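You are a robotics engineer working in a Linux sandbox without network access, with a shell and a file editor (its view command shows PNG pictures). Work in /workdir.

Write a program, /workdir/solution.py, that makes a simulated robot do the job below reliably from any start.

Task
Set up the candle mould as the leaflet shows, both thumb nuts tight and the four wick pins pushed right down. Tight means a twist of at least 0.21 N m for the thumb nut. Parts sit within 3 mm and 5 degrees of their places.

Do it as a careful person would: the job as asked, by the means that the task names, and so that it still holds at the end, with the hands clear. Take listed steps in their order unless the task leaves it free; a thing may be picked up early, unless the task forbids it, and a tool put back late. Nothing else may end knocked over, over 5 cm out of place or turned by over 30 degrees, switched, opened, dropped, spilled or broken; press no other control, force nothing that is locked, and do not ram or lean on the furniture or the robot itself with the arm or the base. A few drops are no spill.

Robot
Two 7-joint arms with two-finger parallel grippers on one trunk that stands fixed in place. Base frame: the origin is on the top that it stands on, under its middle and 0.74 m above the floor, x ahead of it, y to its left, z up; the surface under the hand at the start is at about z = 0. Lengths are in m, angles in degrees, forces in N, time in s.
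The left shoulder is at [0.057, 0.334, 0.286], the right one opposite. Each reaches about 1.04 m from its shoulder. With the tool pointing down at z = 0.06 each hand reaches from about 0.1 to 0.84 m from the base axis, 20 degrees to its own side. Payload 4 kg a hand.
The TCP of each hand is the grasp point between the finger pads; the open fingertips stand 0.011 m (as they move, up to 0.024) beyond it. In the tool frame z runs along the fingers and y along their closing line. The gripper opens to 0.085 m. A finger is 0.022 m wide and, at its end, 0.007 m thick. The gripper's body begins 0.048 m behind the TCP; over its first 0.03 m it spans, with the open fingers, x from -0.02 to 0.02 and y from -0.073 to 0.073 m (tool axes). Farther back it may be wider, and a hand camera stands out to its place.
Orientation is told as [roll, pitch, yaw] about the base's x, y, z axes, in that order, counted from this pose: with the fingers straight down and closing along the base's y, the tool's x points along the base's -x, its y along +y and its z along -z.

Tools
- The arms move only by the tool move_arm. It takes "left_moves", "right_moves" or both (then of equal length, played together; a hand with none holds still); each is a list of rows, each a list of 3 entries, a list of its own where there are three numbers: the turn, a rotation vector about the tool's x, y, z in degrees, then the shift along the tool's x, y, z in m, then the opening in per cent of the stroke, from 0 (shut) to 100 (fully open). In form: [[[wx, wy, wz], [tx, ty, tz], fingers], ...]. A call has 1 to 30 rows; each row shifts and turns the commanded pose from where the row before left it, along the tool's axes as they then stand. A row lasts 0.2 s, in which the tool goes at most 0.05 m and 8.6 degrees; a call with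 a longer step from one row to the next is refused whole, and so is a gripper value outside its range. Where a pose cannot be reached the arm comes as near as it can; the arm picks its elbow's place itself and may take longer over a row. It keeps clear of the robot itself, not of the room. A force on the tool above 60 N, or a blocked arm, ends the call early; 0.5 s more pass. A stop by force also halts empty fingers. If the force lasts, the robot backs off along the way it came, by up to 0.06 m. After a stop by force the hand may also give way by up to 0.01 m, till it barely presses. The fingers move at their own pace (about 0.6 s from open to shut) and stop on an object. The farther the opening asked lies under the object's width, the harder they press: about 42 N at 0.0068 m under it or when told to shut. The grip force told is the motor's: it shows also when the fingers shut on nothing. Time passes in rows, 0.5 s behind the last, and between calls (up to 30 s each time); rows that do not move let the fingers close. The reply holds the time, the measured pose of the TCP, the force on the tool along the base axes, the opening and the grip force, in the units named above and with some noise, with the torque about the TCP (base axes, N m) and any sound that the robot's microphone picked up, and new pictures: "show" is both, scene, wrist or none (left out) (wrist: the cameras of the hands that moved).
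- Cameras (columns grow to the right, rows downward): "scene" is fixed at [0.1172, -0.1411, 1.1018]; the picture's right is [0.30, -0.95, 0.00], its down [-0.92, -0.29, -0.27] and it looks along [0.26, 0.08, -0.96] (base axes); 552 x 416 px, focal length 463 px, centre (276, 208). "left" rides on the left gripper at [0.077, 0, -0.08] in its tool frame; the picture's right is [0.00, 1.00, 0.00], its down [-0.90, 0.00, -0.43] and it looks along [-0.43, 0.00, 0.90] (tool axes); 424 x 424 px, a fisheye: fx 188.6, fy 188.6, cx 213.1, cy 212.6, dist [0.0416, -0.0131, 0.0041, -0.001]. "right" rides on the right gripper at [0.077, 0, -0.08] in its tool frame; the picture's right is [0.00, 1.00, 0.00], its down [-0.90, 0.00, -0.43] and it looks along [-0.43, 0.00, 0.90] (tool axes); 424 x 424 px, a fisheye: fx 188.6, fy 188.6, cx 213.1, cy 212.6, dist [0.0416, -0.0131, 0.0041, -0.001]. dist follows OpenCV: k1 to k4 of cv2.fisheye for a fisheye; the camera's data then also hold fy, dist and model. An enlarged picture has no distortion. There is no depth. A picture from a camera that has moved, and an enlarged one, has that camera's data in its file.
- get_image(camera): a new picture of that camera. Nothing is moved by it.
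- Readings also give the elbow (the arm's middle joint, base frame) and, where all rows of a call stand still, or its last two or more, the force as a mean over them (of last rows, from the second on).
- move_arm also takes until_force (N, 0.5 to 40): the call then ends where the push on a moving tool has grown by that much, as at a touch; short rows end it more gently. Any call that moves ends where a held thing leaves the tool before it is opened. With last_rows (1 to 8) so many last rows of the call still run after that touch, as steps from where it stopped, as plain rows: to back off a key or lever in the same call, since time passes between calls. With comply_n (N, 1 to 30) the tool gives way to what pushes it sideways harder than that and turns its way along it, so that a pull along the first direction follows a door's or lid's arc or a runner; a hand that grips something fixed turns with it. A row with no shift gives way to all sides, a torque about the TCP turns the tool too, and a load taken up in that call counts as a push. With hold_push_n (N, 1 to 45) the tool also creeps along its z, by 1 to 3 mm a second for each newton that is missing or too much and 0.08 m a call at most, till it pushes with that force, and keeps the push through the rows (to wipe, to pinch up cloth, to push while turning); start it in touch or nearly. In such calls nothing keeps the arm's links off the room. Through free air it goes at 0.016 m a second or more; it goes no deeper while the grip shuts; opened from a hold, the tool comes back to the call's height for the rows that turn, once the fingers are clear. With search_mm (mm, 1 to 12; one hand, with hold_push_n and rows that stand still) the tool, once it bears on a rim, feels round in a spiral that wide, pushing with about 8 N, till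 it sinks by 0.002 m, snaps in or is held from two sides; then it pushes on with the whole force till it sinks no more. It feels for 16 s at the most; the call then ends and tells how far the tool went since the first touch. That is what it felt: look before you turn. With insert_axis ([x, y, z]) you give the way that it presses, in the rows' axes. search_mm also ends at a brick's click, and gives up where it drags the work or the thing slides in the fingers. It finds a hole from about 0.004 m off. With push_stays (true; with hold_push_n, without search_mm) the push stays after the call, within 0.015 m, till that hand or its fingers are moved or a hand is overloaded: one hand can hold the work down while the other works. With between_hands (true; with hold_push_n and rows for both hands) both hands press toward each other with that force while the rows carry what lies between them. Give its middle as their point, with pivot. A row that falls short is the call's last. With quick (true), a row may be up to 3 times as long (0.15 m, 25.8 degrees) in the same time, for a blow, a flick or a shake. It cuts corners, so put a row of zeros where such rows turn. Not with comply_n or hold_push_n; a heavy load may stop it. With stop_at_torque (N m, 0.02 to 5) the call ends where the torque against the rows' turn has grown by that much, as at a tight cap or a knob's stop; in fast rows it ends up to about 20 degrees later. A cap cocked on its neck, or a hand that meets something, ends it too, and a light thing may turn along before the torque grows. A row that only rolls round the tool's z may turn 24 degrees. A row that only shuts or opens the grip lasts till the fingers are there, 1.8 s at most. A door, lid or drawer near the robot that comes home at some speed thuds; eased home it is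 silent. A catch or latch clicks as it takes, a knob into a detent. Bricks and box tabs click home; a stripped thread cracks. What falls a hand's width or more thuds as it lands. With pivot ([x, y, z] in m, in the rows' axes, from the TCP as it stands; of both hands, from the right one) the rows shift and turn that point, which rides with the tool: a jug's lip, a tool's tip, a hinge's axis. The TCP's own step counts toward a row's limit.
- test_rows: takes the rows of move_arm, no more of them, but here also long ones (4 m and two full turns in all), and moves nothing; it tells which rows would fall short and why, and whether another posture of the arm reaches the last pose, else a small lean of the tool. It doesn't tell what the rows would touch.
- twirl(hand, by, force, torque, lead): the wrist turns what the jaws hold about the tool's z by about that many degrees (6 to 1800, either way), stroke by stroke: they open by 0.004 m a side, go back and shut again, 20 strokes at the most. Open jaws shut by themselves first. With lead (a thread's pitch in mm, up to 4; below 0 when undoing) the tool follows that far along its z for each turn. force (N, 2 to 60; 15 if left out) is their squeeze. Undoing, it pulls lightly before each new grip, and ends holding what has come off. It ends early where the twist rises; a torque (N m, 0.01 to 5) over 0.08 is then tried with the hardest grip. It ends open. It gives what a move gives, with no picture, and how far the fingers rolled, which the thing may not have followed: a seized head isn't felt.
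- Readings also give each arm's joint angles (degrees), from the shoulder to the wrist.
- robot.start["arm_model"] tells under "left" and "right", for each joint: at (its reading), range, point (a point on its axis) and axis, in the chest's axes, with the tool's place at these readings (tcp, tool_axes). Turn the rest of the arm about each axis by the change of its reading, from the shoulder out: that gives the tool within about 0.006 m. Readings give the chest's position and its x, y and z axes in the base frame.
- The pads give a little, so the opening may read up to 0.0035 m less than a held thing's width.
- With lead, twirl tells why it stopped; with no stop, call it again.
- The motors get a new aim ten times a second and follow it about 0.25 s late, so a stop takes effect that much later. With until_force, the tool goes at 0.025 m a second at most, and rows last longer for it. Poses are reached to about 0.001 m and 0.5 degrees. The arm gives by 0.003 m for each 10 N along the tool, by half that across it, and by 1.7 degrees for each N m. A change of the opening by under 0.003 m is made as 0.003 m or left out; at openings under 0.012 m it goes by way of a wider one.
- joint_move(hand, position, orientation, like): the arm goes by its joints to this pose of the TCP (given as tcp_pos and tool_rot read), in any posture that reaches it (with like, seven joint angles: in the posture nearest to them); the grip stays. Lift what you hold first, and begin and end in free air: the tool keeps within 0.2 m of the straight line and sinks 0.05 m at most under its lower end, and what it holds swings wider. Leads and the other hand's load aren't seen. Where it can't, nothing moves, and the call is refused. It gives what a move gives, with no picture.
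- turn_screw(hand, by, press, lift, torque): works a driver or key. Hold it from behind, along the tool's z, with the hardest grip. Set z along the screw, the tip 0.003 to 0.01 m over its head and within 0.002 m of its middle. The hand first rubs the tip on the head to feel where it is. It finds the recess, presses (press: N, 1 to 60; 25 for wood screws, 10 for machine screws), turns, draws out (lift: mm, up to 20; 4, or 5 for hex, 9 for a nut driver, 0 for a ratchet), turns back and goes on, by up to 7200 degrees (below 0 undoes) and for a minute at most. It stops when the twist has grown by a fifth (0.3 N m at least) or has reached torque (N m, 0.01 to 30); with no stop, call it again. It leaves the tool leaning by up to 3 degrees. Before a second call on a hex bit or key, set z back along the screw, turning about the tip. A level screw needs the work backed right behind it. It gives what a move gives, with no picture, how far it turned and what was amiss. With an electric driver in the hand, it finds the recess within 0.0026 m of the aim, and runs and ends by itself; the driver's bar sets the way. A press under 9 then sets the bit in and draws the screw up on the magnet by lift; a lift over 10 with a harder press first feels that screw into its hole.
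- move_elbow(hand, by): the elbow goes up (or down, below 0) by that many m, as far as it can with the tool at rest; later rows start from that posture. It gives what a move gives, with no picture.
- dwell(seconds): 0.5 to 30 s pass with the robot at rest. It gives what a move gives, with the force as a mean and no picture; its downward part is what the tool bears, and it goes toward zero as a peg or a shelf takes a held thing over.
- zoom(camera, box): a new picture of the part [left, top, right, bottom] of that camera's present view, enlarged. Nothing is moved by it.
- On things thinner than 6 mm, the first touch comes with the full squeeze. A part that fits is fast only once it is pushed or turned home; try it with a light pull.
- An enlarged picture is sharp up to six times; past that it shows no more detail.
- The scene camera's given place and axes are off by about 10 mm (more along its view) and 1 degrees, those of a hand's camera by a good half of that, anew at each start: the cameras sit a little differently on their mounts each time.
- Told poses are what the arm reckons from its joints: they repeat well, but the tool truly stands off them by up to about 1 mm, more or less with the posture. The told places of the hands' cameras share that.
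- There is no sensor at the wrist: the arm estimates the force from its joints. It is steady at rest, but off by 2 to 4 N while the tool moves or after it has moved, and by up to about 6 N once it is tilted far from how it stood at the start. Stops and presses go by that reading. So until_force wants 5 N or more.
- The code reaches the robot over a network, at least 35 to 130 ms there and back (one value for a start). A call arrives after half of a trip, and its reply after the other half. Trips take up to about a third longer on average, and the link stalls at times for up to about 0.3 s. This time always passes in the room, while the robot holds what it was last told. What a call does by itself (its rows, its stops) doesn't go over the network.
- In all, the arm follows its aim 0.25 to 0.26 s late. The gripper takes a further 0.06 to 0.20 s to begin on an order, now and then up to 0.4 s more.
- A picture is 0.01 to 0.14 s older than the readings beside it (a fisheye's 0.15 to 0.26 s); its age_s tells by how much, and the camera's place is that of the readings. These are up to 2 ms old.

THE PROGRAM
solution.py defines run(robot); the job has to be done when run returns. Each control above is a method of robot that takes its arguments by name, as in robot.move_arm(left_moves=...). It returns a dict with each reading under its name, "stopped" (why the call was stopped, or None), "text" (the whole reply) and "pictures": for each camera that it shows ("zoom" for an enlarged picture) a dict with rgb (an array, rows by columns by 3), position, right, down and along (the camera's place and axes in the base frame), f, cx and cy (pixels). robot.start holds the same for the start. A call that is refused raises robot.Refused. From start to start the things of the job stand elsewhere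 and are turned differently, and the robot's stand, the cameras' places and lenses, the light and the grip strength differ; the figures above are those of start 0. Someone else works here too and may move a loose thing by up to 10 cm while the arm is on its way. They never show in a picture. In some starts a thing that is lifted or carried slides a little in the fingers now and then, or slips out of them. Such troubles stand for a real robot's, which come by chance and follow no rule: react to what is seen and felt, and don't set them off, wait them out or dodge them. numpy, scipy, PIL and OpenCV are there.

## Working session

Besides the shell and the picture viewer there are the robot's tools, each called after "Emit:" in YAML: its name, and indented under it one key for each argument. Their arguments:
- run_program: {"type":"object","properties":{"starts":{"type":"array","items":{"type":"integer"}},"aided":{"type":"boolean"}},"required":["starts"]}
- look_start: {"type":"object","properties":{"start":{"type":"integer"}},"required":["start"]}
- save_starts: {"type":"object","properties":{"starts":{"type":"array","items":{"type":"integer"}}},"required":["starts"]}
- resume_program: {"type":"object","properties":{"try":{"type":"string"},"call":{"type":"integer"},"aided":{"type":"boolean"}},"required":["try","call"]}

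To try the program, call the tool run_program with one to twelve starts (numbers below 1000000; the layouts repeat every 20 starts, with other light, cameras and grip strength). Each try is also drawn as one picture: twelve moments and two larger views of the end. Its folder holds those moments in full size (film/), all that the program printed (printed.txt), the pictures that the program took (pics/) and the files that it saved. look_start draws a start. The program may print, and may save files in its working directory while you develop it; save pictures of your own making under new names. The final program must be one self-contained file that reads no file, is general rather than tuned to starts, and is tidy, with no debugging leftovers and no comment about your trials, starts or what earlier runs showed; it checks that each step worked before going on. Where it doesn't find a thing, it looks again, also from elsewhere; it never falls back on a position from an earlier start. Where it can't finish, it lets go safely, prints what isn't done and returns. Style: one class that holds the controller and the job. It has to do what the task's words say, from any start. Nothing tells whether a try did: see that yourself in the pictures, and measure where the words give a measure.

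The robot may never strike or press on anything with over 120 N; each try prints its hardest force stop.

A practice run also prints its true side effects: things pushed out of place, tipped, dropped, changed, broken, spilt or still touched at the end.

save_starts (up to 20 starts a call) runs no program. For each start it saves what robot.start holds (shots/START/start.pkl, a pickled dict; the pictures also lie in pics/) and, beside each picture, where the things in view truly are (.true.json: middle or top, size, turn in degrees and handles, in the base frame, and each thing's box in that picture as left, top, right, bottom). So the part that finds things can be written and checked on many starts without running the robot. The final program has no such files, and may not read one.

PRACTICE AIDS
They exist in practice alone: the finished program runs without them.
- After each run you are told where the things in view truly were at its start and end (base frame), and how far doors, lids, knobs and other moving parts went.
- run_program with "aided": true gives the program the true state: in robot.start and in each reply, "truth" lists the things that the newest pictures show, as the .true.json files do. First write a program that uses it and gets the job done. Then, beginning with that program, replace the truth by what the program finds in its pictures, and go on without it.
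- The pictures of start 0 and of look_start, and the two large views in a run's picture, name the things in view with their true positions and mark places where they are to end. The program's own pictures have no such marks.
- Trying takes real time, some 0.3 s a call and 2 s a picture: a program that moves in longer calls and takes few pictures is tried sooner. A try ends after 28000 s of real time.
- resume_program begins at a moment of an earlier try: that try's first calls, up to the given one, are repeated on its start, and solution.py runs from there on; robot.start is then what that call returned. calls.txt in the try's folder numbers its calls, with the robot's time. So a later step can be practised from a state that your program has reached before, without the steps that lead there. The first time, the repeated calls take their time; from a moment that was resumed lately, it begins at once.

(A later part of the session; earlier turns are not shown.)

Emit:
run_program:
  starts: [260,261,263,266,268,272,274,276,278]

```text
start 260: the program ran to its end; ended at 1739 s after 750 calls; force stops 0; side effects: none; picture: runs/028_start260/film.png
truly, at the start (base frame, m): mould base middle [0.385, -0.04, 0.083], turned -89.0 degrees; silicone plug middle [0.203, 0.024, 0.013], turned 124.0 degrees; mould tube middle [0.264, 0.1, 0.045], turned 3.0 degrees; wick pin middle [0.441, -0.292, 0.084], turned -90.0 degrees; silicone plug middle [0.2, 0.194, 0.013], turned 34.0 degrees; mould tube middle [0.398, 0.214, 0.045], turned 1.0 degrees; wick pin middle [0.441, -0.331, 0.084], turned -90.0 degrees; silicone plug middle [0.232, 0.36, 0.013], turned 62.0 degrees; mould tube middle [0.573, 0.207, 0.045], turned 45.0 degrees; wick pin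 middle [0.441, -0.37, 0.084], turned -90.0 degrees; silicone plug middle [0.385, 0.374, 0.013], turned -58.0 degrees; mould tube middle [0.302, 0.265, 0.045], turned -175.0 degrees; wick pin middle [0.441, -0.409, 0.084], turned -90.0 degrees; pouring plate middle [0.19, -0.206, 0.007], turned -89.0 degrees; pin guide bar middle [0.475, -0.05, 0.017], turned -90.0 degrees; spacer middle [0.338, -0.232, 0.01], turned 49.0 degrees
truly, at the end (base frame, m): mould base middle [0.384, -0.04, 0.083], turned -89.0 degrees; silicone plug middle [0.385, -0.07, 0.025], turned -164.0 degrees; mould tube middle [0.387, -0.13, 0.071], turned -45.0 degrees; wick pin middle [0.388, -0.13, 0.096], turned -86.0 degrees; silicone plug middle [0.384, -0.01, 0.025], turned -25.0 degrees; mould tube middle [0.385, -0.071, 0.071], turned 3.0 degrees; wick pin middle [0.386, -0.07, 0.096], turned -35.0 degrees; silicone plug middle [0.383, 0.05, 0.025], turned 25.0 degrees; mould tube middle [0.383, 0.05, 0.071], turned 36.0 degrees; wick pin middle [0.384, -0.01, 0.096], turned -89.0 degrees; silicone plug middle [0.387, -0.13, 0.025], turned -66.0 degrees; mould tube middle [0.384, -0.01, 0.071], turned 176.0 degrees; wick pin middle [0.383, 0.049, 0.096], turned 25.0 degrees; pouring plate middle [0.385, -0.04, 0.117], turned -89.0 degrees; pin guide bar middle [0.385, -0.04, 0.149], turned -89.0 degrees; spacer middle [0.382, 0.098, 0.134], turned 130.0 degrees
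built 18 MB 412

start 261: the program ran to its end; ended at 743 s after 528 calls; force stops 0; side effects: none; picture: runs/028_start261/film.png
truly, at the start (base frame, m): mould base middle [0.387, -0.062, 0.083], turned -88.0 degrees; silicone plug middle [0.383, 0.383, 0.013], turned 94.0 degrees; mould tube middle [0.273, 0.217, 0.045], turned -89.0 degrees; wick pin middle [0.441, -0.292, 0.084], turned -90.0 degrees; silicone plug middle [0.394, 0.318, 0.013], turned -171.0 degrees; mould tube middle [0.387, 0.207, 0.045], turned -31.0 degrees; wick pin middle [0.441, -0.331, 0.084], turned -90.0 degrees; silicone plug middle [0.312, 0.312, 0.013], turned -167.0 degrees; mould tube middle [0.484, 0.234, 0.045], turned 26.0 degrees; wick pin middle [0.442, -0.37, 0.084], turned -90.0 degrees; silicone plug middle [0.052, 0.115, 0.013], turned 81.0 degrees; mould tube middle [0.267, 0.135, 0.045], turned 60.0 degrees; wick pin middle [0.442, -0.409, 0.084], turned -90.0 degrees; pouring plate middle [0.207, -0.092, 0.014], turned -56.0 degrees; pin guide bar middle [0.475, -0.05, 0.017], turned -90.0 degrees; spacer middle [0.387, -0.348, 0.01], turned -136.0 degrees
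truly, at the end (base frame, m): mould base middle [0.387, -0.062, 0.083], turned -87.0 degrees; silicone plug middle [0.386, -0.032, 0.025], turned 85.0 degrees; mould tube middle [0.387, -0.092, 0.071], turned -157.0 degrees; wick pin middle [0.441, -0.292, 0.084], turned -90.0 degrees; silicone plug middle [0.39, -0.152, 0.025], turned 147.0 degrees; mould tube middle [0.385, -0.031, 0.071], turned -39.0 degrees; wick pin middle [0.441, -0.331, 0.084], turned -90.0 degrees; silicone plug middle [0.388, -0.092, 0.025], turned 173.0 degrees; mould tube middle [0.383, 0.028, 0.071], turned 18.0 degrees; wick pin middle [0.442, -0.37, 0.084], turned -90.0 degrees; silicone plug middle [0.383, 0.028, 0.025], turned 32.0 degrees; mould tube middle [0.39, -0.151, 0.071], turned -8.0 degrees; wick pin middle [0.442, -0.409, 0.084], turned -90.0 degrees; pouring plate middle [0.386, -0.062, 0.118], turned -88.0 degrees; pin guide bar middle [0.439, -0.05, 0.005], turned -87.0 degrees; spacer middle [0.381, 0.075, 0.134], turned -63.0 degrees
Stopped: no bar can be reached. Not done: 1 x bar, 2 x nut, 4 x pin
built 11 MB 408

start 263: the program ran to its end; ended at 1117 s after 650 calls; force stops 0; side effects: none; picture: runs/028_start263/film.png
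truly, at the start (base frame, m): mould base middle [0.395, -0.078, 0.083], turned -88.0 degrees; silicone plug middle [0.35, 0.121, 0.013], turned -84.0 degrees; mould tube middle [0.127, 0.144, 0.045], turned -22.0 degrees; wick pin middle [0.441, -0.292, 0.084], turned -90.0 degrees; silicone plug middle [0.149, 0.223, 0.013], turned -12.0 degrees; mould tube middle [0.417, 0.291, 0.045], turned 113.0 degrees; wick pin middle [0.441, -0.331, 0.084], turned -90.0 degrees; silicone plug middle [0.171, 0.028, 0.013], turned -54.0 degrees; mould tube middle [0.506, 0.165, 0.045], turned 149.0 degrees; wick pin middle [0.442, -0.37, 0.084], turned -90.0 degrees; silicone plug middle [0.23, 0.127, 0.013], turned 82.0 degrees; mould tube middle [0.506, 0.316, 0.045], turned -137.0 degrees; wick pin middle [0.442, -0.409, 0.084], turned -90.0 degrees; pouring plate middle [0.275, -0.098, 0.019], turned -88.0 degrees; pin guide bar middle [0.475, -0.05, 0.017], turned -90.0 degrees; spacer middle [0.26, -0.476, 0.01], turned -102.0 degrees
truly, at the end (base frame, m): mould base middle [0.395, -0.078, 0.083], turned -88.0 degrees; silicone plug middle [0.399, -0.167, 0.025], turned -113.0 degrees; mould tube middle [0.399, -0.168, 0.071], turned -114.0 degrees; wick pin middle [0.441, -0.292, 0.084], turned -90.0 degrees; silicone plug middle [0.392, 0.011, 0.025], turned -81.0 degrees; mould tube middle [0.396, -0.109, 0.071], turned 106.0 degrees; wick pin middle [0.441, -0.331, 0.084], turned -90.0 degrees; silicone plug middle [0.396, -0.109, 0.025], turned -3.0 degrees; mould tube middle [0.394, -0.049, 0.071], turned 141.0 degrees; wick pin middle [0.442, -0.37, 0.084], turned -90.0 degrees; silicone plug middle [0.394, -0.049, 0.025], turned 124.0 degrees; mould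 tube middle [0.392, 0.011, 0.071], turned -145.0 degrees; wick pin middle [0.442, -0.409, 0.084], turned -90.0 degrees; pouring plate middle [0.395, -0.079, 0.119], turned -88.0 degrees; pin guide bar middle [0.395, -0.078, 0.15], turned -88.0 degrees; spacer middle [0.39, 0.06, 0.137], turned -111.0 degrees
Stopped: no nut can be reached. Not done: 1 x nut, 4 x pin
built 13 MB 417

start 266: the program ran to its end; ended at 2110 s after 1379 calls; force stops 0; side effects: none; picture: runs/028_start266/film.png
truly, at the start (base frame, m): mould base middle [0.354, 0.138, 0.083], turned -93.0 degrees; silicone plug middle [0.144, 0.387, 0.013], turned -135.0 degrees; mould tube middle [0.225, 0.407, 0.045], turned 127.0 degrees; wick pin middle [0.441, -0.142, 0.084], turned -90.0 degrees; silicone plug middle [0.274, 0.34, 0.013], turned -93.0 degrees; mould tube middle [0.385, 0.364, 0.045], turned -97.0 degrees; wick pin middle [0.441, -0.181, 0.084], turned -90.0 degrees; silicone plug middle [0.114, 0.229, 0.013], turned -152.0 degrees; mould tube middle [0.373, 0.467, 0.045], turned -70.0 degrees; wick pin middle [0.441, -0.22, 0.084], turned -90.0 degrees; silicone plug middle [0.561, 0.426, 0.013], turned 127.0 degrees; mould tube middle [0.483, 0.336, 0.045], turned 95.0 degrees; wick pin middle [0.441, -0.259, 0.084], turned -90.0 degrees; pouring plate middle [0.255, 0.1, 0.019], turned -90.0 degrees; pin guide bar middle [0.462, 0.104, 0.017], turned -93.0 degrees; spacer middle [0.209, -0.336, 0.01], turned -97.0 degrees
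truly, at the end (base frame, m): mould base middle [0.354, 0.139, 0.083], turned -92.0 degrees; silicone plug middle [0.358, 0.228, 0.025], turned -137.0 degrees; mould tube middle [0.356, 0.169, 0.071], turned 95.0 degrees; wick pin middle [0.354, 0.108, 0.096], turned -40.0 degrees; silicone plug middle [0.356, 0.169, 0.025], turned -177.0 degrees; mould tube middle [0.353, 0.109, 0.071], turned -109.0 degrees; wick pin middle [0.356, 0.168, 0.096], turned 126.0 degrees; silicone plug middle [0.353, 0.109, 0.025], turned 176.0 degrees; mould tube middle [0.359, 0.228, 0.071], turned -74.0 degrees; wick pin middle [0.351, 0.048, 0.096], turned -80.0 degrees; silicone plug middle [0.351, 0.049, 0.025], turned 93.0 degrees; mould tube middle [0.351, 0.049, 0.071], turned 92.0 degrees; wick pin middle [0.359, 0.228, 0.096], turned -36.0 degrees; pouring plate middle [0.355, 0.139, 0.117], turned -93.0 degrees; pin guide bar middle [0.355, 0.138, 0.149], turned -93.0 degrees; spacer middle [0.361, 0.277, 0.134], turned 10.0 degrees
built 18 MB 415

start 268: the program ran to its end; ended at 1473 s after 782 calls; force stops 0; side effects: none; picture: runs/028_start268/film.png
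truly, at the start (base frame, m): mould base middle [0.374, 0.082, 0.083], turned -86.0 degrees; silicone plug middle [0.399, 0.471, 0.013], turned 32.0 degrees; mould tube middle [0.598, 0.363, 0.045], turned -117.0 degrees; wick pin middle [0.441, -0.192, 0.084], turned -90.0 degrees; silicone plug middle [0.183, 0.28, 0.013], turned -15.0 degrees; mould tube middle [0.235, 0.405, 0.045], turned -142.0 degrees; wick pin middle [0.441, -0.231, 0.084], turned -90.0 degrees; silicone plug middle [0.38, 0.304, 0.013], turned -88.0 degrees; mould tube middle [0.464, 0.32, 0.045], turned 12.0 degrees; wick pin middle [0.441, -0.27, 0.084], turned -90.0 degrees; silicone plug middle [0.481, 0.451, 0.013], turned -153.0 degrees; mould tube middle [0.316, 0.399, 0.045], turned 147.0 degrees; wick pin middle [0.441, -0.309, 0.084], turned -90.0 degrees; pouring plate middle [0.22, 0.084, 0.013], turned 78.0 degrees; pin guide bar middle [0.466, 0.052, 0.017], turned -86.0 degrees; spacer middle [0.176, -0.303, 0.01], turned 24.0 degrees
truly, at the end (base frame, m): mould base middle [0.373, 0.082, 0.083], turned -85.0 degrees; silicone plug middle [0.371, 0.112, 0.025], turned 7.0 degrees; mould tube middle [0.371, 0.112, 0.071], turned -112.0 degrees; wick pin middle [0.38, -0.008, 0.096], turned -85.0 degrees; silicone plug middle [0.367, 0.172, 0.025], turned 19.0 degrees; mould tube middle [0.367, 0.171, 0.071], turned -168.0 degrees; wick pin middle [0.376, 0.052, 0.096], turned -85.0 degrees; silicone plug middle [0.38, -0.008, 0.025], turned -94.0 degrees; mould tube middle [0.375, 0.052, 0.071], turned 6.0 degrees; wick pin middle [0.371, 0.112, 0.096], turned -35.0 degrees; silicone plug middle [0.375, 0.052, 0.025], turned 171.0 degrees; mould tube middle [0.38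, -0.008, 0.071], turned 141.0 degrees; wick pin middle [0.367, 0.172, 0.096], turned -56.0 degrees; pouring plate middle [0.373, 0.082, 0.117], turned 94.0 degrees; pin guide bar middle [0.374, 0.082, 0.149], turned -86.0 degrees; spacer middle [0.384, -0.056, 0.133], turned -33.0 degrees
built 18 MB 414

start 272: the program ran to its end; ended at 1971 s after 1802 calls; force stops 0; side effects: none; picture: runs/028_start272/film.png
truly, at the start (base frame, m): mould base middle [0.365, -0.069, 0.083], turned -85.0 degrees; silicone plug middle [0.381, 0.256, 0.013], turned -53.0 degrees; mould tube middle [0.41, 0.343, 0.045], turned -65.0 degrees; wick pin middle [0.441, -0.292, 0.084], turned -90.0 degrees; silicone plug middle [0.202, 0.211, 0.013], turned -87.0 degrees; mould tube middle [0.235, 0.147, 0.045], turned 128.0 degrees; wick pin middle [0.441, -0.331, 0.084], turned -90.0 degrees; silicone plug middle [0.562, 0.124, 0.013], turned -64.0 degrees; mould tube middle [0.311, 0.166, 0.045], turned -175.0 degrees; wick pin middle [0.442, -0.37, 0.084], turned -90.0 degrees; silicone plug middle [0.542, 0.278, 0.013], turned 134.0 degrees; mould tube middle [0.057, 0.187, 0.045], turned 106.0 degrees; wick pin middle [0.442, -0.409, 0.084], turned -90.0 degrees; pouring plate middle [0.144, -0.042, 0.007], turned 92.0 degrees; pin guide bar middle [0.475, -0.05, 0.017], turned -90.0 degrees; spacer middle [0.315, -0.381, 0.01], turned 32.0 degrees
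truly, at the end (base frame, m): mould base middle [0.365, -0.069, 0.083], turned -85.0 degrees; silicone plug middle [0.368, -0.1, 0.025], turned -88.0 degrees; mould tube middle [0.358, 0.021, 0.071], turned -74.0 degrees; wick pin middle [0.441, -0.292, 0.084], turned -90.0 degrees; silicone plug middle [0.358, 0.021, 0.025], turned -123.0 degrees; mould tube middle [0.374, -0.159, 0.071], turned 119.0 degrees; wick pin middle [0.441, -0.331, 0.084], turned -90.0 degrees; silicone plug middle [0.374, -0.158, 0.025], turned -70.0 degrees; mould tube middle [0.437, -0.147, 0.02], turned -173.0 degrees; wick pin middle [0.442, -0.37, 0.084], turned -90.0 degrees; silicone plug middle [0.355, -0.031, 0.034], turned 75.0 degrees; mould tube middle [0.29, 0.042, 0.026], turned -38.0 degrees; wick pin middle [0.442, -0.409, 0.084], turned -90.0 degrees; pouring plate middle [0.398, -0.028, 0.044], turned 36.0 degrees; pin guide bar middle [0.475, -0.05, 0.017], turned -90.0 degrees; spacer middle [0.315, -0.381, 0.01], turned 32.0 degrees
Stopped: no plate is to be seen. Not done: 1 x plate, 2 x spacer, 1 x bar, 2 x nut, 4 x pin
built 8 MB 731

start 274: the program ran to its end; ended at 1626 s after 764 calls; force stops 0; side effects: none; picture: runs/028_start274/film.png
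truly, at the start (base frame, m): mould base middle [0.388, -0.049, 0.083], turned 86.0 degrees; silicone plug middle [0.186, 0.076, 0.013], turned 60.0 degrees; mould tube middle [0.453, 0.255, 0.045], turned -154.0 degrees; wick pin middle [0.441, -0.292, 0.084], turned -90.0 degrees; silicone plug middle [0.151, 0.248, 0.013], turned -56.0 degrees; mould tube middle [0.314, 0.253, 0.045], turned -87.0 degrees; wick pin middle [0.441, -0.331, 0.084], turned -90.0 degrees; silicone plug middle [0.112, 0.014, 0.013], turned -48.0 degrees; mould tube middle [0.455, 0.172, 0.045], turned -64.0 degrees; wick pin middle [0.441, -0.37, 0.084], turned -90.0 degrees; silicone plug middle [0.517, 0.338, 0.013], turned -85.0 degrees; mould tube middle [0.236, 0.356, 0.045], turned 95.0 degrees; wick pin middle [0.441, -0.409, 0.084], turned -90.0 degrees; pouring plate middle [0.255, -0.05, 0.019], turned -90.0 degrees; pin guide bar middle [0.475, -0.05, 0.017], turned -90.0 degrees; spacer middle [0.447, -0.495, 0.01], turned -56.0 degrees
truly, at the end (base frame, m): mould base middle [0.388, -0.049, 0.083], turned 86.0 degrees; silicone plug middle [0.385, -0.079, 0.025], turned 105.0 degrees; mould tube middle [0.39, -0.019, 0.071], turned -158.0 degrees; wick pin middle [0.386, -0.079, 0.096], turned -82.0 degrees; silicone plug middle [0.394, 0.041, 0.025], turned -90.0 degrees; mould tube middle [0.386, -0.079, 0.071], turned -171.0 degrees; wick pin middle [0.382, -0.139, 0.096], turned -84.0 degrees; silicone plug middle [0.39, -0.019, 0.025], turned 9.0 degrees; mould tube middle [0.381, -0.139, 0.071], turned -148.0 degrees; wick pin middle [0.394, 0.041, 0.096], turned -31.0 degrees; silicone plug middle [0.381, -0.139, 0.025], turned -89.0 degrees; mould tube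 middle [0.394, 0.041, 0.071], turned 101.0 degrees; wick pin middle [0.39, -0.019, 0.096], turned -85.0 degrees; pouring plate middle [0.388, -0.049, 0.117], turned -94.0 degrees; pin guide bar middle [0.388, -0.049, 0.148], turned -94.0 degrees; spacer middle [0.378, -0.187, 0.133], turned -51.0 degrees
built 18 MB 411

start 276: the program ran to its end; ended at 656 s after 392 calls; force stops 0; side effects: none; picture: runs/028_start276/film.png
truly, at the start (base frame, m): mould base middle [0.349, 0.069, 0.083], turned -87.0 degrees; silicone plug middle [0.271, 0.364, 0.013], turned 123.0 degrees; mould tube middle [0.368, 0.311, 0.045], turned -41.0 degrees; wick pin middle [0.441, -0.192, 0.084], turned -90.0 degrees; silicone plug middle [0.634, 0.285, 0.013], turned -22.0 degrees; mould tube middle [0.068, 0.222, 0.045], turned 117.0 degrees; wick pin middle [0.441, -0.231, 0.084], turned -90.0 degrees; silicone plug middle [0.162, 0.035, 0.013], turned -146.0 degrees; mould tube middle [0.231, 0.271, 0.045], turned 102.0 degrees; wick pin middle [0.441, -0.27, 0.084], turned -90.0 degrees; silicone plug middle [0.177, 0.193, 0.013], turned -39.0 degrees; mould tube middle [0.492, 0.293, 0.045], turned 177.0 degrees; wick pin middle [0.442, -0.309, 0.084], turned -90.0 degrees; pouring plate middle [0.255, 0.05, 0.019], turned -90.0 degrees; pin guide bar middle [0.463, 0.054, 0.017], turned -84.0 degrees; spacer middle [0.431, -0.423, 0.01], turned -117.0 degrees
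truly, at the end (base frame, m): mould base middle [0.349, 0.069, 0.083], turned -87.0 degrees; silicone plug middle [0.348, 0.099, 0.025], turned 35.0 degrees; mould tube middle [0.35, 0.039, 0.071], turned -47.0 degrees; wick pin middle [0.441, -0.192, 0.084], turned -90.0 degrees; silicone plug middle [0.345, 0.16, 0.025], turned -30.0 degrees; mould tube middle [0.068, 0.222, 0.045], turned 117.0 degrees; wick pin middle [0.441, -0.231, 0.084], turned -90.0 degrees; silicone plug middle [0.354, -0.021, 0.025], turned 167.0 degrees; mould tube middle [0.354, -0.02, 0.071], turned 45.0 degrees; wick pin middle [0.441, -0.27, 0.084], turned -90.0 degrees; silicone plug middle [0.35, 0.04, 0.025], turned -97.0 degrees; mould tube middle [0.348, 0.098, 0.071], turned 169.0 degrees; wick pin middle [0.442, -0.309, 0.084], turned -90.0 degrees; pouring plate middle [0.255, 0.05, 0.019], turned -90.0 degrees; pin guide bar middle [0.463, 0.054, 0.017], turned -84.0 degrees; spacer middle [0.307, -0.248, 0.01], turned -117.0 degrees
Stopped: no tube can be reached. Not done: 1 x tube, 1 x plate, 2 x spacer, 1 x bar, 2 x nut, 4 x pin
built 7 MB 491

start 278: the program ran to its end; ended at 1669 s after 892 calls; force stops 0; side effects: none; picture: runs/028_start278/film.png
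truly, at the start (base frame, m): mould base middle [0.354, 0.057, 0.083], turned -89.0 degrees; silicone plug middle [0.151, 0.284, 0.013], turned -141.0 degrees; mould tube middle [0.161, 0.411, 0.045], turned 85.0 degrees; wick pin middle [0.441, -0.142, 0.084], turned -90.0 degrees; silicone plug middle [0.341, 0.388, 0.013], turned -58.0 degrees; mould tube middle [0.466, 0.347, 0.045], turned -169.0 degrees; wick pin middle [0.441, -0.181, 0.084], turned -90.0 degrees; silicone plug middle [0.157, 0.008, 0.013], turned 78.0 degrees; mould tube middle [0.414, 0.431, 0.045], turned 74.0 degrees; wick pin middle [0.441, -0.22, 0.084], turned -90.0 degrees; silicone plug middle [0.533, 0.364, 0.013], turned -125.0 degrees; mould tube middle [0.255, 0.338, 0.045], turned -156.0 degrees; wick pin middle [0.441, -0.259, 0.084], turned -90.0 degrees; pouring plate middle [0.255, 0.1, 0.019], turned -90.0 degrees; pin guide bar middle [0.475, 0.1, 0.017], turned -90.0 degrees; spacer middle [0.538, -0.179, 0.01], turned 147.0 degrees
truly, at the end (base frame, m): mould base middle [0.354, 0.057, 0.083], turned -89.0 degrees; silicone plug middle [0.352, 0.148, 0.025], turned -155.0 degrees; mould tube middle [0.352, 0.148, 0.071], turned 36.0 degrees; wick pin middle [0.354, 0.027, 0.096], turned -94.0 degrees; silicone plug middle [0.354, 0.027, 0.025], turned -65.0 degrees; mould tube middle [0.355, -0.033, 0.071], turned -177.0 degrees; wick pin middle [0.353, 0.087, 0.096], turned -87.0 degrees; silicone plug middle [0.356, -0.033, 0.025], turned 80.0 degrees; mould tube middle [0.354, 0.027, 0.071], turned 46.0 degrees; wick pin middle [0.356, -0.033, 0.096], turned -85.0 degrees; silicone plug middle [0.353, 0.087, 0.025], turned 146.0 degrees; mould tube middle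 [0.353, 0.087, 0.071], turned -144.0 degrees; wick pin middle [0.352, 0.147, 0.097], turned 3.0 degrees; pouring plate middle [0.354, 0.057, 0.118], turned -89.0 degrees; pin guide bar middle [0.354, 0.058, 0.149], turned -89.0 degrees; spacer middle [0.357, -0.08, 0.133], turned -179.0 degrees
built 18 MB 474
```

```bash
cd /workdir && python dev/stats.py 028 2>&1 | tail -40
```

```text
260 g 22 F [] tries [] low [] {}
261 g 25 F [] tries [] low ['locate:plug#120=0.07', 'locate:plug#121=0.05'] {'the plug has slipped out': 1, 'the plug is not where it was': 1, 'the bar has slipped out': 1, 'the plate has slipped out': 1, 'no bar can be reached': 14}
263 g 40 F [] tries ['plate4', 'nut5'] low [] {'the bar has slipped out': 1, 'the nut has slipped out': 1, 'no nut can be reached': 13}
266 g 39 F [(1373, 19)] tries ['pin5', 'pin5', 'pin8', 'pin9', 'pin7', 'pin5'] low [] {'the pin sticks above its seat': 3}
268 g 33 F [(762, 18)] tries ['nut2'] low [] {'the hand cannot get at the plug': 1, 'the left arm refuses the way': 2}
272 g 34 F [] tries [] low ['locate:plate#336=0.36', 'locate_base:base#388=0.39', 'inspect:plate#390=0.21'] {'the plate sticks above its seat': 1, 'the plate has slipped out': 1, 'the plate is not on its seat': 1, 'no plate is to be seen': 11}
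274 g 28 F [] tries ['nut3'] low [] {}
276 g 27 F [] tries [] low ['locate_base:base#376=0.44'] {'no tube can be reached': 14}
278 g 31 F [] tries [] low ['locate_base:base#299=0.47', 'locate:nut#577=0.06', 'locate:nut#578=0.04'] {'the bar has slipped out': 1, 'the nut is not where it was': 1}
```

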